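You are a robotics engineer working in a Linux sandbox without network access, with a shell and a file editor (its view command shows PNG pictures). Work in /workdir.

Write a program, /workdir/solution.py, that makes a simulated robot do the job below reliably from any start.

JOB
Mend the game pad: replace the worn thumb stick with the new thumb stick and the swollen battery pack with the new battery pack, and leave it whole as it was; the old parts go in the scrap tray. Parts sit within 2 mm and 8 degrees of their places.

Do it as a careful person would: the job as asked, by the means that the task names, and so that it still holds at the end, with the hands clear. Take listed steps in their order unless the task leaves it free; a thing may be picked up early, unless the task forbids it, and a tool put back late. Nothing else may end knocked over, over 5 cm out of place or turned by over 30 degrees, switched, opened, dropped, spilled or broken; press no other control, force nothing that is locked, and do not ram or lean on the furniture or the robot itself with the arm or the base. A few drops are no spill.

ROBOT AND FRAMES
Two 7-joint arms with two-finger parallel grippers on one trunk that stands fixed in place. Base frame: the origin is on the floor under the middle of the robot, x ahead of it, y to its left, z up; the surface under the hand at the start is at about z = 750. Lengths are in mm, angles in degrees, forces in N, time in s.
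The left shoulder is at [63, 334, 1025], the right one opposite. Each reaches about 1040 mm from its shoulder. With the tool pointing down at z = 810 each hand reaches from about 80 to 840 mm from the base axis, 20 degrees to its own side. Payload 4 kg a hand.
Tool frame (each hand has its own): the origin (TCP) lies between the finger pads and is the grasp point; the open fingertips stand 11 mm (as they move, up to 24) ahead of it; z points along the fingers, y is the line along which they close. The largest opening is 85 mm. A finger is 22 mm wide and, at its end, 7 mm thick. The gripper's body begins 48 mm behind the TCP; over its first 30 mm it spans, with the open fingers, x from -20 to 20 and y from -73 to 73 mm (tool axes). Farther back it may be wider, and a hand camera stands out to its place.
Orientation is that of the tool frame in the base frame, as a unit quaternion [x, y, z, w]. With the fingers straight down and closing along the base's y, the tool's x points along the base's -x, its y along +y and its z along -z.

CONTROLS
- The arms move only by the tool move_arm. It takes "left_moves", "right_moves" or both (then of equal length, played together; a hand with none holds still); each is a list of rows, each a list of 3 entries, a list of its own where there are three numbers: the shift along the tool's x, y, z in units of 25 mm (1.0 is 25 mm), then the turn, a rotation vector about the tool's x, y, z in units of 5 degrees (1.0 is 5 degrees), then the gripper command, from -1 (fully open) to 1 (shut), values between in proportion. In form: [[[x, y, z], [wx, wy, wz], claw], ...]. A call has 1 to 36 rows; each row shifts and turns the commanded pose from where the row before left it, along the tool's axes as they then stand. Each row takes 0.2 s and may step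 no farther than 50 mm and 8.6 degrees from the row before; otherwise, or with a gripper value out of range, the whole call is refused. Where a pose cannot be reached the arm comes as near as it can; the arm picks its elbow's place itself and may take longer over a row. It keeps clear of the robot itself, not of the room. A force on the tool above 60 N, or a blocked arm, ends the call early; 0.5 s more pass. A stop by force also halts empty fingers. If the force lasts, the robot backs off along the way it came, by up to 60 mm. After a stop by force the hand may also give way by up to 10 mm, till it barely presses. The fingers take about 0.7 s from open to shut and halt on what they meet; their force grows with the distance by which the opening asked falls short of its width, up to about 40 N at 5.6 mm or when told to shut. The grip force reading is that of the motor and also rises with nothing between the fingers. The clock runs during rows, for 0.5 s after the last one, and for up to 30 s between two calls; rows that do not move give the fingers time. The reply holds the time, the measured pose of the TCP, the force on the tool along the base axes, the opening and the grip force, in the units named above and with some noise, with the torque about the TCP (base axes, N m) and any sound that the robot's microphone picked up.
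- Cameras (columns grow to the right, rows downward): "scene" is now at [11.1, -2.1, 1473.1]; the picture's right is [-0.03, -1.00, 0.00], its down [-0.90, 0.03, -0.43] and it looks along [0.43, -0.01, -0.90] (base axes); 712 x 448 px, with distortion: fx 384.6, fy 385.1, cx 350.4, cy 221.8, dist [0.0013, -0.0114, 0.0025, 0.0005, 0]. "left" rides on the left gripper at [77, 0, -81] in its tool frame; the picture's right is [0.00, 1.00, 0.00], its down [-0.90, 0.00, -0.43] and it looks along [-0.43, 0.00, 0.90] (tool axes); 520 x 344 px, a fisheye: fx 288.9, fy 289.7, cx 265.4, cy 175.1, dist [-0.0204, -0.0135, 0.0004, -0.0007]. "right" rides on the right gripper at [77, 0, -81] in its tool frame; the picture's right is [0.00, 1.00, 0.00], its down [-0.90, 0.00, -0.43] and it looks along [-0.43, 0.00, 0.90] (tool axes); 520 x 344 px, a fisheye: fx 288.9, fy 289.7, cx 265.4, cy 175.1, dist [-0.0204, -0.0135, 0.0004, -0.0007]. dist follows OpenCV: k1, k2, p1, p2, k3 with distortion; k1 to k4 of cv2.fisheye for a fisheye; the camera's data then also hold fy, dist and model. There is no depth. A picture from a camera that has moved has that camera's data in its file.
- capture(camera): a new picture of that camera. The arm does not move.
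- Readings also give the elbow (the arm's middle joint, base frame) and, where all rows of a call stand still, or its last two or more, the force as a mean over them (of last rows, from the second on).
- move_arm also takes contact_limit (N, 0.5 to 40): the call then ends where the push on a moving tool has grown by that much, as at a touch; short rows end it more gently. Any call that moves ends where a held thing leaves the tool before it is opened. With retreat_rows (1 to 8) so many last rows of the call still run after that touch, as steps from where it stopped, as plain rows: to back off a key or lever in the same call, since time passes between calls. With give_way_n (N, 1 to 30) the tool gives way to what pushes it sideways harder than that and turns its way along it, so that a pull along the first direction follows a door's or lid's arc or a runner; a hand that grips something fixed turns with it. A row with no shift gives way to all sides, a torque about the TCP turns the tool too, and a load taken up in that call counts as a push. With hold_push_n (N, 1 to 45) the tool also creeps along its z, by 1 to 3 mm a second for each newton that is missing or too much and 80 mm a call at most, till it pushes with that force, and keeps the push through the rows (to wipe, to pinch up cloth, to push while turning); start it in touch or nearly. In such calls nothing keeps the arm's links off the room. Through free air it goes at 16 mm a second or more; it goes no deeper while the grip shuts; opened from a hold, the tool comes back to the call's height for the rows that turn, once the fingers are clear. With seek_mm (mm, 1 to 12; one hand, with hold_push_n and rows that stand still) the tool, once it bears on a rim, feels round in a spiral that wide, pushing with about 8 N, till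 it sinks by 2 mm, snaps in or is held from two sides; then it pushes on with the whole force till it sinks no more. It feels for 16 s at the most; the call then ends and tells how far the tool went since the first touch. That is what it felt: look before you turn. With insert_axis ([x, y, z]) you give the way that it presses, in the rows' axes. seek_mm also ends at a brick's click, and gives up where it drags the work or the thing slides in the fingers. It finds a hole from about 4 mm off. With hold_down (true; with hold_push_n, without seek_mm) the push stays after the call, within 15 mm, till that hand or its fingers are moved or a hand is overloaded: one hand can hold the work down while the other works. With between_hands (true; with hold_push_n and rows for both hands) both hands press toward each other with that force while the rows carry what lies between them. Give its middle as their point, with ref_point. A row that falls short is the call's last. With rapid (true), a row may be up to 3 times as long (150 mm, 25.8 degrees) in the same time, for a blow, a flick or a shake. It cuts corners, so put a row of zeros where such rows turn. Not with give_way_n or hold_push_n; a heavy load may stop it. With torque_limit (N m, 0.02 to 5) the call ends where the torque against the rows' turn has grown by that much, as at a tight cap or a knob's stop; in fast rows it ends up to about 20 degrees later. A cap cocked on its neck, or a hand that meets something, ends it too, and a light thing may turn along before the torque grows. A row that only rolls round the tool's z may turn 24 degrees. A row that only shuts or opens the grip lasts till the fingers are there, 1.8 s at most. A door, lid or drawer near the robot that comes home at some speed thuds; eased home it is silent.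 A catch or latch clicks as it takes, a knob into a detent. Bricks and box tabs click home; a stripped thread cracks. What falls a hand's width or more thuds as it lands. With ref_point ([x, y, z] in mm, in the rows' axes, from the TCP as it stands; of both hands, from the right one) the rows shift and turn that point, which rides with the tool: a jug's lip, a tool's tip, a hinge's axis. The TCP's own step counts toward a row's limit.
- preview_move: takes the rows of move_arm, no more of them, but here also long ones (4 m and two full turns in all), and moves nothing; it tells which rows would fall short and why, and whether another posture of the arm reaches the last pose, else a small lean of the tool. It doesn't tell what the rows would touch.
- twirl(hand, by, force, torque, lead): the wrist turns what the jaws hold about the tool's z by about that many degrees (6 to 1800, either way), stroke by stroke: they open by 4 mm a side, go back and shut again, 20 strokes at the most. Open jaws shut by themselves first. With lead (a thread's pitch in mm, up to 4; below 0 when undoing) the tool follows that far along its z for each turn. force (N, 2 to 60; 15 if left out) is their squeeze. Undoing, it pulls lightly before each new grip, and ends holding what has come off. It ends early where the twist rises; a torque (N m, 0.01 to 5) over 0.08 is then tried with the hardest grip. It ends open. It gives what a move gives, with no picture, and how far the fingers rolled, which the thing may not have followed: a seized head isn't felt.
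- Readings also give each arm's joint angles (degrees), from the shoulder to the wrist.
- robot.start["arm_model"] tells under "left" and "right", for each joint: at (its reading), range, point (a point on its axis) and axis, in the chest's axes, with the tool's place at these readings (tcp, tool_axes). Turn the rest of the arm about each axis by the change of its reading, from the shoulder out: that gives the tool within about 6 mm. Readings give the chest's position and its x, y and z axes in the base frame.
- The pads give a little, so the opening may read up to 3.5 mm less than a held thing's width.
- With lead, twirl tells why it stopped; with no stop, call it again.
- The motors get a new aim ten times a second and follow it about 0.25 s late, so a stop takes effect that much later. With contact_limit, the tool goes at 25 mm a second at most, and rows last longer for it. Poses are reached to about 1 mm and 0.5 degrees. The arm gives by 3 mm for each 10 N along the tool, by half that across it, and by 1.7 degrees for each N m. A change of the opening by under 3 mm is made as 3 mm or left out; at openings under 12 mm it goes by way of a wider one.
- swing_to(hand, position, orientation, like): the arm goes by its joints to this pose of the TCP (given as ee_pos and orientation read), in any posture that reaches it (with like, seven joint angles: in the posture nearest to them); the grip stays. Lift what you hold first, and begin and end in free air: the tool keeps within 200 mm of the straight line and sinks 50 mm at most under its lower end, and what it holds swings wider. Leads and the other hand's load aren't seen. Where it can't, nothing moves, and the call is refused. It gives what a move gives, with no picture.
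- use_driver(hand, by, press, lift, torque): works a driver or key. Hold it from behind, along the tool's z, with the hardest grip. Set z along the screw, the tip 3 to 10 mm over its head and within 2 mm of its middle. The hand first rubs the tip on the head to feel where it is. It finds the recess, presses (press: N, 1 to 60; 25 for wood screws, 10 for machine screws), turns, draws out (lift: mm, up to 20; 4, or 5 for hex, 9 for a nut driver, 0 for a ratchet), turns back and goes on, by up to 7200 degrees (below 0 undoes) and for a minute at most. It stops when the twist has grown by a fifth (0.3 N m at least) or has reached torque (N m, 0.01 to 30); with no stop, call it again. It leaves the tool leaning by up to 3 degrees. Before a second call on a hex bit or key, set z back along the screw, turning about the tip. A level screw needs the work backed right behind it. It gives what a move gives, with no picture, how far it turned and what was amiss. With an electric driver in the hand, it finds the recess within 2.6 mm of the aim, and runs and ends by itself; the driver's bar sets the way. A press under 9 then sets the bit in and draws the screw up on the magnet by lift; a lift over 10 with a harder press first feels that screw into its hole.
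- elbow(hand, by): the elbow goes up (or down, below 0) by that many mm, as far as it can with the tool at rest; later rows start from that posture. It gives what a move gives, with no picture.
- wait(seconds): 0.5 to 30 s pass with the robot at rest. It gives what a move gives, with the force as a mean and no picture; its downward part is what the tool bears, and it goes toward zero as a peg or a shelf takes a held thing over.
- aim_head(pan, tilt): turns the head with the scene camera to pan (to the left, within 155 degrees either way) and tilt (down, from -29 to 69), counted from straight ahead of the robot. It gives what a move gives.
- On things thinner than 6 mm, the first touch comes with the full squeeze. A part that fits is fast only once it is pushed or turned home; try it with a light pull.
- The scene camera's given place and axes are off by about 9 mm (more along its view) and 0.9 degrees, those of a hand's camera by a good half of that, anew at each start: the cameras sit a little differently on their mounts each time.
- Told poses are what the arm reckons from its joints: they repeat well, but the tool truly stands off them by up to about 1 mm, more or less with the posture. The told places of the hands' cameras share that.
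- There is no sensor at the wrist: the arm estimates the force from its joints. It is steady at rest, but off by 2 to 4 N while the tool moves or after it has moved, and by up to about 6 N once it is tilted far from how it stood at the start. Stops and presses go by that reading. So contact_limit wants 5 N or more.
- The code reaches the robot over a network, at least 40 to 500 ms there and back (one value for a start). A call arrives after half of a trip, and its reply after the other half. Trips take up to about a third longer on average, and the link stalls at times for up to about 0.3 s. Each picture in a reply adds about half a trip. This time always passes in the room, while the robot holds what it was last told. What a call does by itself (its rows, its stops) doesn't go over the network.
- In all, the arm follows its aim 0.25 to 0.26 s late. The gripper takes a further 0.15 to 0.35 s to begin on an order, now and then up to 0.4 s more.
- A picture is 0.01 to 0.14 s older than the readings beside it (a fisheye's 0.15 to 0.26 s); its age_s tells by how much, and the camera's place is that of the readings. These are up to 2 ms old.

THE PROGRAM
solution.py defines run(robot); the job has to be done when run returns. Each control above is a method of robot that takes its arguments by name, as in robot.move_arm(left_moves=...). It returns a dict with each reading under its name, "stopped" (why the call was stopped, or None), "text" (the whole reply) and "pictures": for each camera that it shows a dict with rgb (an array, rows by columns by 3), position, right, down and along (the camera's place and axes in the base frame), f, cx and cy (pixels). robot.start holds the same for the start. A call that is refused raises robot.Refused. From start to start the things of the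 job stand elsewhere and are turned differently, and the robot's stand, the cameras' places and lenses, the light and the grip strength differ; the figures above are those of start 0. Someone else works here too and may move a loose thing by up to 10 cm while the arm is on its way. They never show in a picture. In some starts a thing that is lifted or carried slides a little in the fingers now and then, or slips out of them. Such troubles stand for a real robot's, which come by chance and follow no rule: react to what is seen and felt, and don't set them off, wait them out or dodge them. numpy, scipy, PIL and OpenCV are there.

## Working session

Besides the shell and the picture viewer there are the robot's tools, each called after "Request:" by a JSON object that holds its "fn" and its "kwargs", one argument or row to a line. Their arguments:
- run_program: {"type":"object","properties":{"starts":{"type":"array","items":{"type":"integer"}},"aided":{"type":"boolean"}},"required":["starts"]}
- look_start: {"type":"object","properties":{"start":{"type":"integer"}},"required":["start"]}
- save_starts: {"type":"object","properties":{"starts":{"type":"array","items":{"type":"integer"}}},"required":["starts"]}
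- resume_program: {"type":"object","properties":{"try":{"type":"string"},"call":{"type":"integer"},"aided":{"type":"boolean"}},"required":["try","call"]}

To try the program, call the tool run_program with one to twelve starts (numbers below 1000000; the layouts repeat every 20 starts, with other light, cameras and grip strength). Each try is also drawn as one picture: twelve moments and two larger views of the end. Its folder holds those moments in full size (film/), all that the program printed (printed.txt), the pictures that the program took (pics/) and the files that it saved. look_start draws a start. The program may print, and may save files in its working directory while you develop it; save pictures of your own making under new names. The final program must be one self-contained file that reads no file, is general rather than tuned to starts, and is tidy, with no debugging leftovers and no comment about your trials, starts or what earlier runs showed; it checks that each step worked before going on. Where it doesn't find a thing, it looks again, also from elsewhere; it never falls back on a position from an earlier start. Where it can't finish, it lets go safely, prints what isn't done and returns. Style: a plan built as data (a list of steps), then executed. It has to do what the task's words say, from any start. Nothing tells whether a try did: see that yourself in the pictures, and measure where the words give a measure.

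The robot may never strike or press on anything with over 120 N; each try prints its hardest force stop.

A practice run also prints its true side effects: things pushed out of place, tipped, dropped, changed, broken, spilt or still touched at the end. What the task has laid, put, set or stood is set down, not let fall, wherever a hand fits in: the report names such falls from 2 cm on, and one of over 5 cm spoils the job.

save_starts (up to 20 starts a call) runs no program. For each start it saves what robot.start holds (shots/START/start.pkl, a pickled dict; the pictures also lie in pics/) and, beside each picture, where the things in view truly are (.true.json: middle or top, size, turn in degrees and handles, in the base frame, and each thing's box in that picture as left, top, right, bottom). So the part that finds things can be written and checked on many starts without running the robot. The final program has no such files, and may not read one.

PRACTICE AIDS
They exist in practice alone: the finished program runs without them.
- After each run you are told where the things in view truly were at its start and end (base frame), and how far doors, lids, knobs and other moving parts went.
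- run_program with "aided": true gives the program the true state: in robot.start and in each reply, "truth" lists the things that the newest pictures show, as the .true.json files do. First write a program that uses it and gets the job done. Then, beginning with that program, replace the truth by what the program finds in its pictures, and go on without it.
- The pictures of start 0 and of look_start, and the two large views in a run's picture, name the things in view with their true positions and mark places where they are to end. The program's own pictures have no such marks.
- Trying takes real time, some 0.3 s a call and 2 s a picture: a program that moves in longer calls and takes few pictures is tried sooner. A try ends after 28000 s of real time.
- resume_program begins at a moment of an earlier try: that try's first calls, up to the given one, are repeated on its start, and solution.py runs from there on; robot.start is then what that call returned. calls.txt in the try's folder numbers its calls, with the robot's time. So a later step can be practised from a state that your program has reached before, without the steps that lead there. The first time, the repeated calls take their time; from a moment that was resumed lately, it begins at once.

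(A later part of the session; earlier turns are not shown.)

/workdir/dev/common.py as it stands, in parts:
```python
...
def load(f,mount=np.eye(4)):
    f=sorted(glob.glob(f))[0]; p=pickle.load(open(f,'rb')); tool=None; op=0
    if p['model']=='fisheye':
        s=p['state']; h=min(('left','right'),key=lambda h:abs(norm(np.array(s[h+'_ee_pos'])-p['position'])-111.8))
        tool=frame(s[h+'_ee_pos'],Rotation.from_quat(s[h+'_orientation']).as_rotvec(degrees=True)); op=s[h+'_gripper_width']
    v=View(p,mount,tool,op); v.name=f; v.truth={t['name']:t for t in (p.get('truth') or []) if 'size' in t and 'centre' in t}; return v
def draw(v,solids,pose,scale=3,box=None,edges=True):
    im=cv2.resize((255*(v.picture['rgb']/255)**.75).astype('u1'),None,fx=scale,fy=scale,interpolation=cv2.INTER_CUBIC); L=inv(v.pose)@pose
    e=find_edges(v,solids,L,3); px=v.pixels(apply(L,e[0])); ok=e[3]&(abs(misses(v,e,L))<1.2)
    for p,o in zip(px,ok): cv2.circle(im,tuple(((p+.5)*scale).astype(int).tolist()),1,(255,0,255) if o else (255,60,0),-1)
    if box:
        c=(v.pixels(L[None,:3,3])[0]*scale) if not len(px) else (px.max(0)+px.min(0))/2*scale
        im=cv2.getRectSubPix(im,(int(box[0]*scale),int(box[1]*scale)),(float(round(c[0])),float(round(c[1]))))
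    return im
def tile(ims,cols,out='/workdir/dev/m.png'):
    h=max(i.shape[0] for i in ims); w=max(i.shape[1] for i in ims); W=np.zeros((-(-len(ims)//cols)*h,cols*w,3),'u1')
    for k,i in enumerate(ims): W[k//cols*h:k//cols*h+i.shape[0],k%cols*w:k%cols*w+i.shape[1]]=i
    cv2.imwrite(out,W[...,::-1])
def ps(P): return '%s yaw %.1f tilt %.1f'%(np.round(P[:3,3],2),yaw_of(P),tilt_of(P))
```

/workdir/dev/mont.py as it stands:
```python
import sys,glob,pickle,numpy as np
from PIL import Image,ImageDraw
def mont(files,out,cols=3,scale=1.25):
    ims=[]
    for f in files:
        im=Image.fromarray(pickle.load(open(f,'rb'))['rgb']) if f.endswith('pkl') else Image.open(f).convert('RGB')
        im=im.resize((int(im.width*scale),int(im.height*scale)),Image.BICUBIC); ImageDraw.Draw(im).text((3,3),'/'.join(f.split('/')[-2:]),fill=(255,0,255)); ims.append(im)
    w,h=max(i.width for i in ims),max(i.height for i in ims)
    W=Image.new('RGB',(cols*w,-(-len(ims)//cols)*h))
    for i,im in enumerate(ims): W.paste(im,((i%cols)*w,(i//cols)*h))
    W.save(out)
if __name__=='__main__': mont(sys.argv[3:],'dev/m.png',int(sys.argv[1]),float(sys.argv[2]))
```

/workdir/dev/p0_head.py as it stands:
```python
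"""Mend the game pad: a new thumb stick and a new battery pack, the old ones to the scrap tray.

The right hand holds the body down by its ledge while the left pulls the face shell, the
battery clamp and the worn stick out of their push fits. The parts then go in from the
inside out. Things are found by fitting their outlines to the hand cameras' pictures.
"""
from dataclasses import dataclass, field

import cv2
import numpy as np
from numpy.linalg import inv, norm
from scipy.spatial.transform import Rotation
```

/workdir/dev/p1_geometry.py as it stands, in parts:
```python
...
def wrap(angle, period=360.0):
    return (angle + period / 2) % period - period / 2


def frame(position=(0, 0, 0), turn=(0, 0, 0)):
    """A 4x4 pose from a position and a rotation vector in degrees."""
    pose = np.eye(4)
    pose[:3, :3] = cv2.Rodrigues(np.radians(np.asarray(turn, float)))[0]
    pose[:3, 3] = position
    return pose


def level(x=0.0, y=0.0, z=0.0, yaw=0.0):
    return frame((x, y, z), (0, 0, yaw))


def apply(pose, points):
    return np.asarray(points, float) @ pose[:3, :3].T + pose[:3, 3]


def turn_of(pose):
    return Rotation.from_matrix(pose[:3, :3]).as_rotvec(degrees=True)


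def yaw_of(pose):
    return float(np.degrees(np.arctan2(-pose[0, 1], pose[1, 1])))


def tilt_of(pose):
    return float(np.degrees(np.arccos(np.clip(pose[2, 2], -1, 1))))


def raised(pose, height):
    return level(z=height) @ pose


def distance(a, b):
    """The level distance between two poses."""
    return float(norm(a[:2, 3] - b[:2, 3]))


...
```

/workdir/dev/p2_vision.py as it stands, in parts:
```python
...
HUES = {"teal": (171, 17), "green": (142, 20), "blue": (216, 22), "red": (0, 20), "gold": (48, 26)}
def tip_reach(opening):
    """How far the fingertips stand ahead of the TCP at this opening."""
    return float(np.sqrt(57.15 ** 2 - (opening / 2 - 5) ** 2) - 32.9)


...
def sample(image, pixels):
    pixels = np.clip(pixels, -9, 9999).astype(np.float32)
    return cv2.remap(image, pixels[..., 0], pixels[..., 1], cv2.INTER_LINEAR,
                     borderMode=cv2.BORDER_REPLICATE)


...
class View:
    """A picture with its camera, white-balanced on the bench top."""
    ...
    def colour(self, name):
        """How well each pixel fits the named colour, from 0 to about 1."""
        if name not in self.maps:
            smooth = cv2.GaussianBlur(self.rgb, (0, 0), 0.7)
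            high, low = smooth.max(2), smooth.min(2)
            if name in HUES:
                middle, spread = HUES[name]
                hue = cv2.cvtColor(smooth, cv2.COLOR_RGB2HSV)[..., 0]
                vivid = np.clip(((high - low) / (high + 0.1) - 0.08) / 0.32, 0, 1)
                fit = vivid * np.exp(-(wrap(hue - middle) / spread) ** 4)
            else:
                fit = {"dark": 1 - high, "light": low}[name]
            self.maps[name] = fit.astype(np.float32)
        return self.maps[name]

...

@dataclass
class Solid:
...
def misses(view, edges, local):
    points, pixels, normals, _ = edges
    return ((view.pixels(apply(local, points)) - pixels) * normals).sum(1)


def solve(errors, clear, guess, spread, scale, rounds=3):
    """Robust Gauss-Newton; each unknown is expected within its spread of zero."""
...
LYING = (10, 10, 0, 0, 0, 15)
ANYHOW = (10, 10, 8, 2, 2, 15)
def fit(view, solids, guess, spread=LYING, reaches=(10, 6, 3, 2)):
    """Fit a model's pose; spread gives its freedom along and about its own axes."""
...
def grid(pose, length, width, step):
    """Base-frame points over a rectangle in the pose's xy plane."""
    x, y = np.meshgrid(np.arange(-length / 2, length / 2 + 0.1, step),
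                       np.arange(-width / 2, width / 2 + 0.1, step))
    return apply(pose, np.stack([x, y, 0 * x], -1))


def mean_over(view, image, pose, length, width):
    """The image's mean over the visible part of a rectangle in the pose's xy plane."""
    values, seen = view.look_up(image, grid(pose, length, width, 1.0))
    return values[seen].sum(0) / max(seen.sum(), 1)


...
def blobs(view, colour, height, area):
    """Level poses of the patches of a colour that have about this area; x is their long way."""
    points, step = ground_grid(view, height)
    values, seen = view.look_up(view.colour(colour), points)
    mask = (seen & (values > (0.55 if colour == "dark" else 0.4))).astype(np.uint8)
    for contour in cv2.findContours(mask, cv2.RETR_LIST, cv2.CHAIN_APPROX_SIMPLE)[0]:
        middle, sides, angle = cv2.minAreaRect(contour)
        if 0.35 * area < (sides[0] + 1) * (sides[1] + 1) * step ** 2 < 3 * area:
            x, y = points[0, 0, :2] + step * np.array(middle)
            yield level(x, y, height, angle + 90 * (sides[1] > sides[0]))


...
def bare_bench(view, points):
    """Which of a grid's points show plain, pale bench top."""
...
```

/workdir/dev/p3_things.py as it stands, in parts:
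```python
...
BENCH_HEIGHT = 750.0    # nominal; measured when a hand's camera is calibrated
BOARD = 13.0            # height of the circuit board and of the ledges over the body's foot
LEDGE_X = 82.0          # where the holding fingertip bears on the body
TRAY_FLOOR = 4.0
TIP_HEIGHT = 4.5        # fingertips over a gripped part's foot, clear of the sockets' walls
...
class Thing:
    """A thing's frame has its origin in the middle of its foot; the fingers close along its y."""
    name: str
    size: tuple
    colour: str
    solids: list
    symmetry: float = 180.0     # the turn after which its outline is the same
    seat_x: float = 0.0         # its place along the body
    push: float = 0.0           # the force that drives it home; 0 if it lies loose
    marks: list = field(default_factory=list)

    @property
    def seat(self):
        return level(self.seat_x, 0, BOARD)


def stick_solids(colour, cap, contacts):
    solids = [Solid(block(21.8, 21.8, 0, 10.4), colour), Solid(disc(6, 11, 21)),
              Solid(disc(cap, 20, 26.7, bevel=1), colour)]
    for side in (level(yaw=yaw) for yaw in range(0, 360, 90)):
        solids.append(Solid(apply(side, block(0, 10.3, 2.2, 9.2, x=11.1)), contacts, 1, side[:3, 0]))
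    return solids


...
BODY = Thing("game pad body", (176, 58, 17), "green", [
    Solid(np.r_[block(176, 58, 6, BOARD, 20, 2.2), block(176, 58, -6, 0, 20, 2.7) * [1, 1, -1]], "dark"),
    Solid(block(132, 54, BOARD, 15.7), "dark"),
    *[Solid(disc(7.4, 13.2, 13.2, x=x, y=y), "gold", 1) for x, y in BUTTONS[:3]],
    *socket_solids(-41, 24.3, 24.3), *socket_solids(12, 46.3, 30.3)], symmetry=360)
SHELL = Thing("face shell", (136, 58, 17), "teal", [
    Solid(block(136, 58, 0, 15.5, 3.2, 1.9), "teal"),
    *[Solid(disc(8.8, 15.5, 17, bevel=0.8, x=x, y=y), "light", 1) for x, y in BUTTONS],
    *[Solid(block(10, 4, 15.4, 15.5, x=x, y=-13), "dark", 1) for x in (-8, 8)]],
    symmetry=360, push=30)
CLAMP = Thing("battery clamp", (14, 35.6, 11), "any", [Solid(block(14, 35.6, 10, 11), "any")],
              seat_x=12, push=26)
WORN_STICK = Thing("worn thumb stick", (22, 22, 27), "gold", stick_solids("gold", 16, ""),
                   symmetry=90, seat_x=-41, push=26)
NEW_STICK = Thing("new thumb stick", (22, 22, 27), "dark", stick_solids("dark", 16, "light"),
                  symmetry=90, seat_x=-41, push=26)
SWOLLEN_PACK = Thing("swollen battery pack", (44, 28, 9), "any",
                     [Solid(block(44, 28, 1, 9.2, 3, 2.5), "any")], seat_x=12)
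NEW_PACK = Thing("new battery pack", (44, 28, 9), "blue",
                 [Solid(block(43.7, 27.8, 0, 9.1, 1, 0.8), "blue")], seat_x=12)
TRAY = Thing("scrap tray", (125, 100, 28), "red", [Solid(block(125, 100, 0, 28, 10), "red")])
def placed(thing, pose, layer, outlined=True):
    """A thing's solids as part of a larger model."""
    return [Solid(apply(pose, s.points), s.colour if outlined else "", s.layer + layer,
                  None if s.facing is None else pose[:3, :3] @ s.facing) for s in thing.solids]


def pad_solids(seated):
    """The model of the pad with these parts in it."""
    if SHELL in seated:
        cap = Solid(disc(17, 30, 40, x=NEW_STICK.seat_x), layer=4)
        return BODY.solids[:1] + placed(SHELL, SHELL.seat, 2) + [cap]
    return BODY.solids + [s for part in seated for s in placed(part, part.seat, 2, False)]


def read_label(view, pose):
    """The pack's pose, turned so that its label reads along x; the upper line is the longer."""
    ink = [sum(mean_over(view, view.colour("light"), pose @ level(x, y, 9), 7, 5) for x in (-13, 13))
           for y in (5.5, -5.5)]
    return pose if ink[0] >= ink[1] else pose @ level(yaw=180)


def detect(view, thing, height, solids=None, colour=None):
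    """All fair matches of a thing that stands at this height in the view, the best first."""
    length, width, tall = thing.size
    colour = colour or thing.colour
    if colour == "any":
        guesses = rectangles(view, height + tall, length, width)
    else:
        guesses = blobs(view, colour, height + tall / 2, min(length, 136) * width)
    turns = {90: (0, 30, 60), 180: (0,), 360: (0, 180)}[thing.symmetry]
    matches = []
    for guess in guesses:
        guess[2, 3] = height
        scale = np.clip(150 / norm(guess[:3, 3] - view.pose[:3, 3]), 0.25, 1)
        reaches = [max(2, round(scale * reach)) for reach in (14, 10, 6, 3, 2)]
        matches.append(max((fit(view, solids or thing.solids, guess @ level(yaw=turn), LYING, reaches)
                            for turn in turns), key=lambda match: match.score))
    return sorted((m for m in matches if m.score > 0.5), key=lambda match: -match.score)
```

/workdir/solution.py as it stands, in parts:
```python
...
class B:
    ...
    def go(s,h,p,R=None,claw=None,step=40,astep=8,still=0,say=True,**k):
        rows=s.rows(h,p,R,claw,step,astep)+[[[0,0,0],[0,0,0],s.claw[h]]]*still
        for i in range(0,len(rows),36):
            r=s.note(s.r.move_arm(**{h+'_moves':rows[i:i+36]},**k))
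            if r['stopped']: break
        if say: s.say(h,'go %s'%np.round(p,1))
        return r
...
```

```bash
cd /workdir; python3 - <<'E'
s=open('dev/p3_things.py').read()
s=s.replace("    marks: list = field(default_factory=list)\n","    face: tuple = ()            # (colour, least, most): what the middle of its top looks like\n")
s=s.replace('''              seat_x=12, push=26)''','''              seat_x=12, push=26, face=(("light", 0.3, 2), ("vivid", 0, 0.25)))''')
s=s.replace('''(22, 22, 27), "gold", stick_solids("gold", 16, ""),
                   symmetry=90, seat_x=-41, push=26)''','''(22, 22, 27), "dim", stick_solids("any", 16, ""),
                   symmetry=90, seat_x=-41, push=26, face=(("light", 0.5, 2),))''')
s=s.replace('''"light"),
                  symmetry=90, seat_x=-41, push=26)''','''"light"),
                  symmetry=90, seat_x=-41, push=26, face=(("dark", 0.45, 2), ("vivid", 0, 0.4)))''')
s=s.replace('''2.5), "any")], seat_x=12)''','''2.5), "any")], seat_x=12,
                     face=(("light", 0.4, 2),))''')
s=s.replace('''    return sorted((m for m in matches if m.score > 0.5), key=lambda match: -match.score)''','''    fair = [m for m in matches if m.score > 0.5 and looks_like(view, thing, m.pose)]
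    return sorted(fair, key=lambda match: -match.score)''')
s=s.replace('''def detect(''','''def looks_like(view, thing, pose):
    length, width, tall = thing.size
    return all(least <= mean_over(view, view.colour(colour), pose @ level(z=tall), length / 2, width / 2) <= most
               for colour, least, most in thing.face)


def detect(''')
open('dev/p3_things.py','w').write(s)
s=open('dev/p2_vision.py').read()
s=s.replace('''            if name in HUES:
                middle''','''            vivid = np.clip(((high - low) / (high + 0.1) - 0.08) / 0.32, 0, 1)
            if name in HUES:
                middle''').replace('''                vivid = np.clip(((high - low) / (high + 0.1) - 0.08) / 0.32, 0, 1)
                fit''','''                fit''').replace('''{"dark": 1 - high, "light": low}''','''{"dark": 1 - high, "dim": 1.2 - low, "light": low, "vivid": vivid}''').replace('''(0.55 if colour == "dark" else 0.4)''','''(0.4 if colour in HUES else 0.55)''')
open('dev/p2_vision.py','w').write(s)
s=open('dev/p0_head.py').read().replace("dataclass, field","dataclass"); open('dev/p0_head.py','w').write(s)
E
cat > dev/p4_hands.py <<'E'
# ---------------------------------------------------------------- the arms

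DOWN = frame(turn=(0, 180, 0))
UPPER_ARM, FOREARM, WRIST_TO_TCP = 420.8, 314.4, 309.5
WRIST_REACH = (256, 712)
TRAVEL_HEIGHT = 170     # of an empty hand's TCP over the bench
TOUCH = 7               # N


class Trouble(Exception):
    """A step did not work out."""


class Link:
    """The robot, its latest readings and the sounds heard since they were last cleared."""

    def __init__(self, robot):
        self.robot, self.readings, self.sounds = robot, robot.start, ""

    def call(self, control, **arguments):
        try:
            reply = getattr(self.robot, control)(**arguments)
        except self.robot.Refused as refusal:
            raise Trouble(f"{control} was refused: {refusal}") from refusal
        self.readings = {**self.readings, **reply}
        self.sounds += "".join(line for line in reply["text"].splitlines() if line.startswith("heard"))
        return reply


class Hand:
    """One arm with its gripper and camera. aim follows the pose that the robot was told."""

    def __init__(self, link, side):
        self.link, self.side = link, side
        self.sign = 1 if side == "left" else -1
        start = link.robot.start
        self.shoulder = np.add(start["chest position"], start["arm_model"][side]["point"][1])
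        self.aim, self.aim_checks, self.claw = self.pose, 3, -1.0
        self.mount, self.calibrated = np.eye(4), False
        self.load, self.held = None, None

    def read(self, name):
        return np.array(self.link.readings[f"{self.side}_{name}"], float)

    @property
    def pose(self):
        turn = Rotation.from_quat(self.read("orientation")).as_rotvec(degrees=True)
        return frame(self.read("ee_pos"), turn)

    @property
    def opening(self):
        return float(self.read("gripper_width"))

    def wrist(self, pose):
        return apply(pose, (0, 0, -WRIST_TO_TCP)) - self.shoulder

    def reaches(self, pose):
        return WRIST_REACH[0] < norm(self.wrist(pose)) < WRIST_REACH[1]

    def twist(self, pose, least=-152):
        """The last joint's angle if the elbow is upright; with the elbow out it may pass 180."""
        x, y, _ = self.wrist(pose)
        return (self.sign * (np.degrees(np.arctan2(y, x)) - yaw_of(pose)) + 180 - least) % 360 + least

    def joints(self, pose, swivel):
        """The joint angles for a pose with the elbow swung outward by so many degrees."""
        wrist = self.wrist(pose)
        span = norm(wrist)
        line = wrist / span
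        along = np.clip((UPPER_ARM ** 2 - FOREARM ** 2 + span ** 2) / (2 * span * UPPER_ARM), -1, 1)
        up = np.array([0, 0, 1.0]) - line[2] * line
        up = apply(frame(turn=-self.sign * swivel * line), up / norm(up))
        upper = along * line + np.sqrt(1 - along ** 2) * up
        angles, turned = [], Rotation.identity()
        for limb in (upper, wrist - UPPER_ARM * upper):
            x, y, z = turned.inv().apply(limb)
            angles += [np.arctan2(y, x), np.arctan2(np.hypot(x, y), z)]
            turned = turned * Rotation.from_euler("ZY", angles[-2:])
        angles += list((turned.inv() * Rotation.from_matrix(pose[:3, :3] * [-1, -1, 1])).as_euler("ZYZ"))
        if abs(angles[2]) > np.pi / 2 and swivel == 0:
            angles[:3] = angles[0] + np.pi, -angles[1], angles[2] + np.pi
        return wrap(np.degrees(angles)) * [-self.sign, 1, self.sign, 1, self.sign, 1, self.sign]

    def posture(self, pose):
        return self.joints(pose, 0 if self.twist(pose) < 140 else 10 + (self.twist(pose) - 140) / 3)

    def move(self, *path, step=25.0, settle=0, **options):
        """Go straight from pose to pose, step mm a row. Returns why it stopped, if it did."""
        rows, poses = [], [self.aim]
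        for goal in path:
            shift, turn = goal[:3, 3] - poses[-1][:3, 3], turn_of(inv(poses[-1]) @ goal)
            count = max(1, int(np.ceil(max(norm(shift) / step, norm(turn) / 8))))
            for _ in range(count):
                local = poses[-1][:3, :3].T @ shift / count
                rows.append([(local / 25).tolist(), (turn / count / 5).tolist(), self.claw])
                poses.append(poses[-1] @ frame(local, turn / count))
        rows += [[[0, 0, 0], [0, 0, 0], self.claw]] * settle
        for first in range(0, len(rows), 36):
            reply = self.link.call("move_arm", **{f"{self.side}_moves": rows[first:first + 36]}, **options)
            self.aim = poses[min(first + 36, len(poses) - 1)].copy()
            if reply["stopped"] or "hold_push_n" in options:
                self.aim[2, 3], self.aim_checks = self.pose[2, 3], 0
                if distance(self.aim, self.pose) > 1.5 or "seek_mm" in options:
                    self.aim = self.pose
                return reply["stopped"]
            if "out of reach" in reply["text"]:
                self.aim, self.aim_checks = self.pose, 0
                raise Trouble(f"the {self.side} arm fell short of its aim")
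        if settle:
            self.check_aim()
        return None

    def check_aim(self):
        """At rest in free air the measured pose scatters about the one told; average it in."""
        self.aim_checks = min(self.aim_checks + 1, 4)
        error = inv(self.aim) @ self.pose
        share = 1 if norm(error[:3, 3]) > 2.5 else 1 / self.aim_checks
        self.aim = self.aim @ frame(share * error[:3, 3], share * turn_of(error))

    def glide(self, *path, **options):
        """A move that is not meant to touch anything."""
        if self.move(*path, **{"settle": 3, **options}):
            raise Trouble(f"the {self.side} hand was stopped: {self.link.readings['stopped']}")

    def lower(self, goal, step=4.0):
        """Go down gently to the goal or to the first touch; returns how far short it ended."""
        self.move(goal, step=step, contact_limit=TOUCH)
        return self.pose[2, 3] - goal[2, 3]

    def rise(self, height, step=20.0):
        """Go straight up to this height of the TCP, also out of a push."""
        for _ in range(3):
            if self.pose[2, 3] > height - 2:
                return
            self.move(raised(self.aim, height - self.pose[2, 3]), step=step, settle=2)

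    def travel(self, goal):
        """Take the empty hand to a pose in free air, over whatever lies between."""
        turn = norm(turn_of(inv(self.aim) @ goal))
        if distance(self.aim, goal) > 70 or turn > 30 or abs(self.read("joint angles")[6]) + turn > 168:
            self.rise(BENCH_HEIGHT + TRAVEL_HEIGHT)
            above = raised(goal, max(0, BENCH_HEIGHT + TRAVEL_HEIGHT - goal[2, 3]))
            self.link.call("swing_to", hand=self.side, position=above[:3, 3].tolist(),
                           orientation=Rotation.from_matrix(above[:3, :3]).as_quat().tolist(),
                           like=self.posture(above).tolist())
            self.aim, self.aim_checks = self.pose, 0
        self.rise(min(goal[2, 3], BENCH_HEIGHT + TRAVEL_HEIGHT))
        self.glide(raised(goal, max(0, self.aim[2, 3] - goal[2, 3])), goal)

    def rest(self):
        place = level(self.shoulder[0] + 250, self.shoulder[1] + 170 * self.sign, BENCH_HEIGHT + 260,
                      -90 * self.sign) @ DOWN
        if distance(self.pose, place) > 20:
            self.travel(place)

    def set_jaws(self, opening):
        claw = float(np.clip(1 - 2 * opening / 85, -1, 1))
        if claw != self.claw:
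            self.claw = claw
            self.link.call("move_arm", **{f"{self.side}_moves": [[[0, 0, 0], [0, 0, 0], claw]] * 3})

    def press(self, force, rows=8, **options):
        """Push straight down with this force."""
        axis = (self.aim[:3, :3].T @ [0, 0, -1]).tolist()
        return self.move(settle=rows, hold_push_n=force, insert_axis=axis, **options)

    def holds(self, part):
        return abs(self.opening - part.size[1] + 1) < 3

    def look(self):
        picture = self.link.call("capture", camera=self.side)["pictures"][self.side]
        return View(picture, self.mount, self.pose, self.opening)

    def viewpoint(self, point, yaw, away, tilt=0):
        """The tool pose whose camera looks at a point from so far away."""
        return (level(*point[:3], yaw) @ DOWN @ frame(turn=(0, tilt, 0))
                @ frame(np.array([0.43, 0, -0.903]) * away - [77, 0, -81]))


E
cat > dev/p5_job.py <<'E'
# ---------------------------------------------------------------- the job

MAP_STEP = 2.5
IN_HAND = (6, 0.7, 6, 0, 6, 1)


def grip_on(part, turn=0):
    """The tool's pose in a part's frame when it grips it."""
    return level(z=TIP_HEIGHT + tip_reach(part.size[1]), yaw=turn) @ DOWN


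def gap_to(thing, pose, points):
    """How far points lie, seen from above, from a thing's footprint."""
    local = np.abs(apply(inv(pose), points)[..., :2]) - np.array(thing.size[:2]) / 2
    return norm(np.maximum(local, 0), axis=-1)


class Job:
    def __init__(self, robot):
        self.link = Link(robot)
        self.left, self.right = Hand(self.link, "left"), Hand(self.link, "right")
        self.bench = BENCH_HEIGHT
        self.poses = {}
        self.seated = [SHELL, CLAMP, WORN_STICK, SWOLLEN_PACK]
        self.scrapped = []
        self.body_held = False
        self.map_points, self.map_bare = None, None

    # ------------------------------------------------------------ finding things

    def spot(self, view, thing):
        """The best match of a thing on the bench in this view, or None."""
        if thing is BODY:
            colour = "teal" if SHELL in self.seated else "green"
            matches = detect(view, BODY, self.bench, pad_solids(self.seated), colour)
        else:
            matches = detect(view, thing, self.bench)
        matches = [m for m in matches if 120 < m.pose[0, 3] < 700 and abs(m.pose[1, 3]) < 520
                   and m.score > (0.65 if view.tool is not None and thing is not TRAY else 0.5)]
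        if not matches:
            return None
        pose, known = matches[0].pose, self.poses.get(thing)
        if thing is NEW_PACK:
            pose = read_label(view, pose)
        elif known is not None:
            change = yaw_of(pose) - yaw_of(known)
            pose = pose @ level(yaw=wrap(change, thing.symmetry) - change)
        self.poses[thing] = matches[0].pose = pose
        return matches[0]

    def overview(self, pan=5):
        self.link.call("aim_head", pan=pan, tilt=63)
        self.link.call("wait", seconds=0.5)
        return View(self.link.call("capture", camera="scene")["pictures"]["scene"])

    def use(self, hand):
        """Make room for this hand."""
        other = self.right if hand is self.left else self.left
        if not (self.body_held and other is self.right):
            self.free_body()
            other.rest()
        return hand

    def look_down(self, point, away):
        """A view of a point from straight above, by whichever hand gets there."""
        for hand in (self.left, self.right):
            places = [hand.viewpoint(point, yaw_of(hand.aim) + turn, away, 20)
                      for turn in sorted(range(-180, 180, 30), key=abs)]
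            for place in places:
                if hand.reaches(place) and abs(hand.twist(place)) < 135:
                    self.use(hand).travel(place)
                    hand.set_jaws(85)
                    return hand.look()
        return None

    def search(self, thing):
        """Look for a thing round its last place, then from the head, then all over the bench."""
        known = [self.poses[thing][:3, 3]] if thing in self.poses else []
        sweep = [(x, y, self.bench) for x in (320, 480) for y in (280, 50, -180)]
        for point in known + [None] + sweep:
            self.free_body()
            if point is None:
                self.use(self.left).rest()
            view = self.overview() if point is None else self.look_down(point, 290)
            if view and self.spot(view, thing):
                return
        raise Trouble(f"the {thing.name} is not to be seen")

    def calibrate(self, hand):
        """Find how the hand's camera sits, from views of the pad from four sides."""
        self.use(hand).set_jaws(85)
        solids, matches = pad_solids(self.seated), []
        for twist, tilt in ((125, 0), (45, 22), (-45, 0), (-125, 22)):
            middle = raised(self.poses[BODY], 20)[:3, 3]
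            x, y, _ = middle - hand.shoulder
            yaw = np.degrees(np.arctan2(y, x)) + 180 - hand.sign * twist
            hand.travel(hand.viewpoint(middle, yaw, 205, tilt))
            view = hand.look()
            if not self.spot(view, BODY):
                self.search(BODY)
                raise Trouble("the pad was not where it was expected")
            matches.append(fit(view, solids, self.poses[BODY], ANYHOW, (6, 3, 2, 2)))
        clear = np.concatenate([m.edges[3] for m in matches])

        def errors(values):
            mount, pad = frame(values[:3], values[3:6]), self.poses[BODY] @ level(*values[6:])
            return np.concatenate([misses(m.view, m.edges, inv(m.view.told @ mount) @ pad) for m in matches])

        values = np.zeros(10)
        for scale in (50, 5, 1.5):
            values = solve(errors, clear, values, [5, 5, 5, 1, 1, 1, 20, 20, 0.3, 5], scale)
        if np.percentile(np.abs(errors(values))[clear], 85) > 1.6:
            raise Trouble("the views of the pad disagree")
        hand.mount, hand.calibrated = frame(values[:3], values[3:6]), True
        self.poses[BODY] = self.poses[BODY] @ level(*values[6:])
        self.bench = self.poses[BODY][2, 3]

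    def survey(self):
        """Find the things and the bare parts of the bench, and calibrate the working hand."""
        self.use(self.left).rest()
        view = self.overview()
        missing = [t for t in (BODY, TRAY, NEW_STICK, NEW_PACK) if not self.spot(view, t)]
        if BODY in missing:
            self.search(BODY)
        first_seen = self.poses[BODY]
        if self.left.calibrated:
            self.search(BODY)
        else:
            self.calibrate(self.left)
        offset = (self.poses[BODY] - first_seen)[:3, 3] * [1, 1, 0]
        if norm(offset) > 42:
            raise Trouble("the pad has moved since the overview")
        self.map_points = grid(level(400, 50, self.bench), 560, 1000, MAP_STEP)
        self.map_bare = bare_bench(view, self.map_points - offset)
        for thing in (TRAY, NEW_STICK, NEW_PACK):
            if thing in missing:
                self.search(thing)
            else:
                self.poses[thing] = frame(offset) @ self.poses[thing]

    def track_pad(self, hand):
        """Refit the pad in a new view by this hand; returns the view, or None if it isn't there."""
        view = hand.look()
        for _ in range(2):
            solids = pad_solids(self.seated)
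            if hand.load:
                solids = solids + placed(hand.load, inv(self.poses[BODY]) @ hand.pose @ hand.held, 9, False)
            match = fit(view, solids, self.poses[BODY])
            if match.score > 0.7 and len(match.edges[0]) > 80:
                self.poses[BODY] = match.pose
                return view
            if not self.spot(view, BODY):
                break
        return None

    # ------------------------------------------------------------ room on the bench

    def others(self, part):
        return [(thing, pose) for thing, pose in self.poses.items()
                if thing is not part and thing not in self.seated + self.scrapped]

    def free_place(self, hand, part, also=None):
        """The nearest pose on bare bench for a part in this hand, with room for the fingers."""
        points, now = self.map_points, hand.aim @ hand.held
        bare = cv2.medianBlur(self.map_bare.astype(np.uint8), 5) > 0
        for thing, pose in self.others(part):
            bare &= gap_to(thing, pose, points) > 18
        bare &= points[..., 0] < max(pose[0, 3] for _, pose in self.others(part)) + 45
        holder = self.poses[BODY] @ level(130)
        room = cv2.distanceTransform(np.pad(bare, 1).astype(np.uint8), cv2.DIST_L2, 5)[1:-1, 1:-1] * MAP_STEP
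        length, width, _ = part.size
        shape = np.r_[grid(level(), length, width, 7).reshape(-1, 3),
                      grid(level(), 24, width + 40, 8).reshape(-1, 3)]
        middles = points[::3, ::3][room[::3, ::3] > min(length, width) / 2]
        options = []
        for turn in range(-90, 91, 15):
            cells = (middles[:, None] + apply(level(yaw=yaw_of(now) + turn), shape) - points[0, 0]) / MAP_STEP
            margins = sample(room, cells[..., :2]).min(1)
            costs = (norm(middles[:, :2] - now[:2, 3], axis=1) + 0.8 * abs(turn)
                     - 12 * np.minimum(margins, 18))
            options += [(costs[i], i, turn) for i in np.flatnonzero(margins > 2)]
        for _, index, turn in sorted(options):
            place = level(*middles[index], yaw_of(now) + turn)
            tool = place @ inv(hand.held)
            if (all(WRIST_REACH[0] + 30 < norm(h.wrist(tool)) < WRIST_REACH[1] - 30 for h in (hand, also or hand))
                    and not (self.body_held and distance(place, holder) < 170)):
                return place
        raise Trouble(f"there is no room for the {part.name} on the bench")

    def tops(self, part):
        """The things that a carried part has to clear, each with its pose and its top's height."""
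        things = self.others(part) + [(p, self.poses[BODY] @ p.seat) for p in self.seated]
        return [(thing, pose, pose[2, 3] + thing.size[2]) for thing, pose in things]

    def carry(self, hand, goal):
        """Carry the load over to a tool pose, no higher than the things on the way ask."""
        part, start = hand.load, hand.aim
        twist = hand.twist(start, hand.read("joint angles")[6] - 150)
        turn = wrap(yaw_of(goal) - yaw_of(start))
        ends_at = hand.twist(goal, twist - hand.sign * turn - 180)
        if not -170 < ends_at < max(170, twist + 20):
            turn += 360 * hand.sign * np.sign(ends_at)
        count = int(max(distance(start, goal) / 14, abs(turn) / 7)) + 1
        path = []
        for share in np.linspace(0, 1, count + 1):
            path.append(level(yaw=share * turn) @ start)
            path[-1][:3, 3] = (1 - share) * start[:3, 3] + share * goal[:3, 3]
        shape = apply(hand.held, grid(level(), max(part.size[0], 24), part.size[1] + 16, 4))
        feet = np.array([max([self.bench + 20] + [top + 9 for thing, pose, top in self.tops(part)
                                                  if gap_to(thing, pose, apply(tool, shape)).min() < 22])
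                         for tool in path])
        for tool, foot in zip(path, feet):
            tool[2, 3] = foot + hand.held[2, 3]
        hand.glide(*path, raised(goal, max(0, path[-1][2, 3] - goal[2, 3])), step=16)
        self.check_load(hand)

    def check_load(self, hand):
        if not hand.holds(hand.load):
            raise Trouble(f"the {hand.load.name} has left the fingers")

    # ------------------------------------------------------------ holding the body

    def hold_body(self):
        """Press the pad down by its ledge with the shut right hand, leaning out of the way."""
        hand, pad = self.right, self.poses[BODY]
        for pitch in (0, 12, 22, 32):
            corner = (11 * np.sign(pitch), 7, tip_reach(0))
            touch = (pad @ level(LEDGE_X, 5 * np.sign(pitch), BOARD, -90) @ DOWN @ frame(turn=(25, 0, 0))
                     @ frame(turn=(0, -pitch, 0)) @ inv(frame(corner)))
            if hand.reaches(touch):
                break
        else:
            raise Trouble("the right hand does not reach the pad's ledge")
        hand.set_jaws(0)
        hand.travel(raised(touch, 50))
        if not self.track_pad(self.left) or distance(pad @ level(LEDGE_X), self.poses[BODY] @ level(LEDGE_X)) > 1.5:
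            raise Trouble("the pad has moved")
        self.body_held = True
        if abs(hand.lower(raised(touch, -6)) - 6) > 3:
            raise Trouble("the right hand missed the pad's ledge")
        hand.press(30, hold_down=True)

    def free_body(self):
        if self.body_held:
            self.body_held = False
            self.right.rise(self.bench + 90, step=10)
            self.right.rest()

    # ------------------------------------------------------------ taking and leaving parts

    def view_pad(self, hand, turn=0):
        """Go to where the hand's camera has the whole pad before it, and measure the pad."""
        for _ in range(4):
            pad = self.poses[BODY]
            self.use(hand).travel(pad @ level(yaw=turn) @ level(-5, 0, 115) @ DOWN)
            hand.set_jaws(85)
            view = self.track_pad(hand)
            if not view:
                self.search(BODY)
            elif distance(pad, self.poses[BODY]) < 15:
                return view
        raise Trouble("the pad cannot be measured")

    def seize(self, hand, part, pose, turn):
        """Go down round a part and grip it."""
        grip = pose @ grip_on(part, turn)
        hand.glide(raised(grip, hand.aim[2, 3] - grip[2, 3]), raised(grip, part.size[2] + 8), step=12)
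        if hand.lower(grip) > 2 and hand.lower(grip) > 2:
            raise Trouble(f"the fingers met something beside the {part.name}")
        hand.set_jaws(0)
        if not hand.holds(part):
            raise Trouble(f"the fingers did not close on the {part.name}")
        hand.load, hand.held = part, inv(hand.pose) @ pose

    def take_out(self, part):
        """Draw a part out of the pad with the left hand."""
        hand = self.left
        self.view_pad(hand)
        if part.push and not self.body_held:
            self.hold_body()
            self.track_pad(hand)
        hand.set_jaws(part.size[1] + 12)
        self.seize(hand, part, self.poses[BODY] @ part.seat, 0)
        self.poses[part] = self.poses[BODY] @ part.seat
        hand.look()
        hand.move(raised(hand.aim, 16), step=2, settle=3)
        self.seated.remove(part)
        self.check_load(hand)
        hand.look()
        return hand

    def choose_grip(self, part):
        """The hand and the grip's turn by which a part on the bench is best taken."""
        pose, options = self.poses[part], []
        for hand in (self.left, self.right):
            for turn in range(0, 360, int(min(part.symmetry, 180))):
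                grip = pose @ grip_on(part, turn)
                fingers = apply(grip, grid(level(), 24, part.size[1] + 30, 4))
                crowded = any(gap_to(thing, at, fingers).min() < 2 for thing, at in self.others(part))
                if hand.reaches(grip) and hand.reaches(raised(grip, 60)):
                    cost = (1000 * (hand is self.right) + 500 * crowded + abs(hand.twist(grip) + 70))
                    options.append((cost, hand, turn))
        if not options:
            raise Trouble(f"the {part.name} is out of reach")
        return min(options, key=lambda option: option[0])[1:]

    def pick_up(self, part):
        """Take a part from the bench, after a last look from just above it."""
        for _ in range(6):
            hand, turn = self.choose_grip(part)
            if not hand.calibrated:
                self.calibrate(hand)
            expected = self.poses[part]
            self.use(hand).travel(raised(expected @ grip_on(part, turn), 50))
            hand.set_jaws(min(part.size[1] + 30, 85))
            if not self.spot(hand.look(), part):
                self.search(part)
            elif (distance(expected, self.poses[part]) < 10
                  and abs(wrap(yaw_of(expected) - yaw_of(self.poses[part]))) < 15):
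                hand.set_jaws(part.size[1] + 12)
                self.seize(hand, part, self.poses[part], turn)
                view = hand.look()
                match = fit(view, part.solids, hand.pose @ hand.held, LYING, (4, 3, 2))
                hand.held = inv(hand.pose) @ match.pose
                hand.glide(raised(hand.aim, 15), step=5)
                self.check_load(hand)
                hand.look()
                return hand
        raise Trouble(f"the {part.name} could not be measured")

    def take(self, part):
        return self.take_out(part) if part in self.seated else self.pick_up(part)

    def release(self, hand):
        part = hand.load
        pose = hand.pose @ hand.held
        self.poses[part] = level(*pose[:2, 3], self.bench, yaw_of(pose))
        hand.set_jaws(part.size[1] + 11)
        hand.load = None
        hand.rise(self.bench + 85, step=10)

    def set_down(self, hand, place):
        """Carry the load to a place, lower it till it stands and let go."""
        tool = place @ grip_on(hand.load, yaw_of(inv(hand.held)))
        self.carry(hand, raised(tool, 20))
        hand.look()
        if hand.lower(raised(tool, -8)) > 14 and hand.lower(raised(tool, -8)) > 14:
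            raise Trouble(f"something is in the way of the {hand.load.name}")
        self.release(hand)

    # ------------------------------------------------------------ the steps

    def set_aside(self, part):
        hand = self.take(part)
        self.set_down(hand, self.free_place(hand, part))
        if not self.spot(hand.look(), part):
            self.search(part)

    def scrap(self, part):
        hand = self.take(part)
        self.free_body()
        tray = self.poses[TRAY]
        x, y, _ = tray[:3, 3] - hand.shoulder
        twist = np.clip(hand.read("joint angles")[6], -130, 130)
        yaw = np.degrees(np.arctan2(y, x)) + 180 - hand.sign * twist
        self.carry(hand, level(*tray[:2, 3], self.bench + 75, yaw) @ level(10) @ DOWN)
        if not self.spot(hand.look(), TRAY):
            raise Trouble("the tray is not to be seen")
        spot = apply(self.poses[TRAY], (24 if self.scrapped else -27, 0, TRAY_FLOOR))
        self.set_down(hand, level(*spot, yaw_of(hand.aim @ hand.held)))
        self.scrapped.append(part)
        hand.look()

    def install(self, part):
        hand = self.pick_up(part)
        turns = np.arange(0, 360, 90 if part is NEW_STICK else 360)
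        seat = min((part.seat @ level(yaw=turn) for turn in turns),
                   key=lambda s: 1000 * abs((s @ inv(hand.held))[1, 0])
                   + abs(hand.twist(self.poses[BODY] @ s @ inv(hand.held)) - hand.twist(hand.aim)))
        self.carry(hand, raised(self.poses[BODY] @ seat @ inv(hand.held), 25) @ level(-60 if part is not SHELL else 0, 70 * (part is SHELL)))
        if not self.track_pad(hand):
            raise Trouble("the pad is not where it was")
        self.carry(hand, raised(self.poses[BODY] @ seat @ inv(hand.held), 12))
        hand.look()
        goal = self.poses[BODY] @ seat @ inv(hand.held)
        hand.lower(raised(goal, 8))
        hand.glide(raised(goal, 8))
        hand.look()
        self.link.sounds = ""
        short = hand.lower(raised(goal, -4), step=2) - 4
        hand.look()
        if short > 1.8:
            hand.press(part.push or 10, seek_mm=3)
        elif part.push:
            hand.press(part.push)
        hand.look()
        self.release(hand)
        self.seated.append(part)
        hand.look()

    def finish(self):
        self.view_pad(self.left)
        self.left.rest()


PLAN = [
    (Job.survey,),
    (Job.set_aside, SHELL),
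    (Job.set_aside, CLAMP),
    (Job.scrap, WORN_STICK),
    (Job.install, NEW_STICK),
    (Job.scrap, SWOLLEN_PACK),
    (Job.install, NEW_PACK),
    (Job.install, CLAMP),
    (Job.install, SHELL),
    (Job.finish,),
]


def run(robot):
    job = Job(robot)
    for action, *parts in PLAN:
        for attempt in range(3):
            try:
                action(job, *parts)
                break
            except Trouble as trouble:
                print(action.__name__, trouble)
                if action is not Job.survey:
                    return
E
cat > dev/harness.py <<'E'


# ======== dev harness
import pickle as _pk, builtins as _bi, traceback as _tb, time as _tm
_log=open('log.txt','w'); _S={'n':0,'c':0,'T':{}}
def _L(*a): _log.write(' '.join(map(str,a))+'\n'); _log.flush()
def print(*a): _L('PRINT',*a); _bi.print(*[str(x)[:110] for x in a])
_NM={'game pad body':'body','face shell':'shell','worn thumb stick':'wstick','thumb stick':'nstick','battery pack':'npack','swollen battery pack':'spack','battery clamp':'clamp','scrap tray':'tray'}
def _ps(P): return '(%.1f %.1f %.1f y%.1f t%.1f)'%(*P[:3,3],yaw_of(P),min(tilt_of(P),180-tilt_of(P)))
_call=Link.call
def _c(self,control,**k):
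    r=_call(self,control,**k); _S['c']+=1; R=self.readings
    h='right' if ('right_moves' in k or k.get('hand')=='right' or k.get('camera')=='right') else 'left'
    extra=[l[:150] for l in r['text'].split('\n') if not l.startswith(('left_','right_','clock','chest','head','left joints allow','right joints allow','truth','stopped'))]
    st=(r.get('stopped') or '').replace('the force on the tool changed by as much as was asked','TOUCH').split('; the commanded')[0]
    if control=='capture':
        d=dict(r['pictures'][k['camera']]); d['truth']=r.get('truth'); d['state']={a:v for a,v in R.items() if a.startswith(('left_','right_'))}
        j=_S.get('job'); hd=getattr(j,h); d['mount']=hd.mount if k['camera']!='scene' else np.eye(4); d['load']=hd.load and hd.load.name; d['held']=hd.held; d['seated']=[p.name for p in j.seated]; d['poses']={t.name:p for t,p in j.poses.items()}; d['bench']=j.bench
        _pk.dump(d,open('cap_%03d_%s.pkl'%(_S['c'],k['camera']),'wb')); _L(_S['c'],'  cap',k['camera'],*extra)
    else:
        o={a:v for a,v in k.items() if a in('contact_limit','hold_push_n','seek_mm','give_way_n')}
        _L(_S['c'],' ',h[0],control[:4],len(k.get(h+'_moves',[])),*['%s=%s'%(a[:4],v) for a,v in o.items()],'t%d'%R['clock'],'P',*R[h+'_ee_pos'],'F',*R[h+'_force'],'w',R[h+'_gripper_width'],'j',*[int(R[h+'_joint angles'][i]) for i in (2,3,6)],st,*extra)
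    ch=[]
    for t in r.get('truth') or []:
        if t['name'] in _NM and 'centre' in t:
            v=np.array(t['centre']+[t['yaw'],t['tilt']]); o=_S['T'].get(t['name'])
            if o is None or np.abs(v-o).max()>0.9: _S['T'][t['name']]=v; ch.append(_NM[t['name']]+' %d %d %d y%d t%d'%tuple(v))
    if ch: _L('        TRUE','; '.join(ch))
    return r
Link.call=_c
def _wrap(n):
    f=getattr(Job,n)
    def g(self,*a,**k):
        _S['job']=self
        nm=[getattr(x,'name',None) or getattr(x,'side',None) for x in a if isinstance(x,(Thing,Hand))]
        if n not in ('spot','track_pad','__init__'): _L('>',n,*nm)
        r=f(self,*a,**k)
        if n=='spot': _L('      spot',*nm,r and '%s %.2f'%(_ps(r.pose),r.score))
        if n=='track_pad': _L('      pad',bool(r),_ps(self.poses[BODY]))
        if n=='calibrate': _L('      mount',np.round(a[0].mount[:3,3],1),np.round(turn_of(a[0].mount),2),'bench %.2f'%self.bench)
        if n in('pick_up','take_out'): _L('      held',_ps(r.held))
        return r
    setattr(Job,n,g)
for _n in [n for n,f in vars(Job).items() if callable(f) and n not in ('others','tops','use','check_load','free_body','take','choose_grip','overview','seize','release')]: _wrap(_n)
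PLAN=[tuple(getattr(Job,x.__name__) if callable(x) else x for x in s) for s in PLAN]
_run=run
def run(robot):
    t=_tm.process_time()
    try: _run(robot)
    except Exception: _L(_tb.format_exc()); raise
    _L('cpu',_tm.process_time()-t)
E
cat > dev/build.sh <<'E'
#!/bin/bash
cd /workdir; cat dev/p0_head.py dev/p1_geometry.py dev/p2_vision.py dev/p3_things.py dev/p4_hands.py dev/p5_job.py > solution.py
[ "$1" = final ] || cat dev/harness.py >> solution.py
python3 -m py_compile solution.py
E
chmod +x dev/build.sh; dev/build.sh
```

```text
(no output)
```

Request:
{"fn": "run_program", "kwargs": {
  "starts": [0],
  "aided": true
}}

```text
start 0: the program ran to its end; ended at 209 s after 82 calls; force stops 0; side effects: wm scrap was pushed out of place; wm stick old is still touched; wm stick old does not stay where it was left; picture: runs/011_start0/film.png
truly, at the start (base frame, mm): game pad body middle [394.0, 47.0, 759.0], turned -64.0 degrees; battery pack middle [284.0, 225.0, 754.0], turned 107.0 degrees; thumb stick middle [393.0, 262.0, 763.0], turned -17.0 degrees; face shell middle [394.0, 47.0, 772.0], turned -64.0 degrees; worn thumb stick middle [375.0, 84.0, 777.0], turned -64.0 degrees; scrap tray top [350.0, -155.0, 754.0], turned -90.0 degrees; heating plate plug middle [555.0, -130.0, 783.0], turned 90.0 degrees; toothbrush middle [545.0, 360.0, 758.0], turned 94.0 degrees; cleaning sponge middle [550.0, 500.0, 761.0]; scrap tray middle [350.0, -155.0, 764.0], turned -90.0 degrees; spare battery middle [630.0, 355.0, 752.0], turned 85.0 degrees; spare battery middle [635.0, 480.0, 752.0], turned 94.0 degrees; small plastic cup middle [648.0, 550.0, 770.0], turned 90.0 degrees; heating plate cord middle [662.0, -65.0,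 762.0]; alcohol pad tin middle [555.0, 595.0, 757.0], turned 90.0 degrees; lid middle [638.0, 677.0, 860.0], turned -90.0 degrees
truly, at the end (base frame, mm): game pad body middle [384.0, -53.0, 759.0], turned -42.0 degrees; battery pack middle [284.0, 225.0, 754.0], turned 107.0 degrees; thumb stick middle [393.0, 262.0, 763.0], turned -17.0 degrees; battery clamp middle [322.0, 164.0, 756.0], turned -63.0 degrees; face shell middle [278.0, -20.0, 759.0], turned -82.0 degrees; worn thumb stick middle [346.0, -152.0, 796.0], turned -25.0 degrees; swollen battery pack middle [393.0, -61.0, 767.0], turned -42.0 degrees; scrap tray top [341.0, -213.0, 754.0], turned -98.0 degrees; scrap tray middle [341.0, -213.0, 764.0], turned -98.0 degrees; heating plate plug middle [555.0, -130.0, 783.0], turned 90.0 degrees; heating plate cord middle [662.0, -65.0, 762.0]; heating plate middle [640.0, 150.0, 790.0], turned 90.0 degrees
g the worn thumb stick has left the fingers
```

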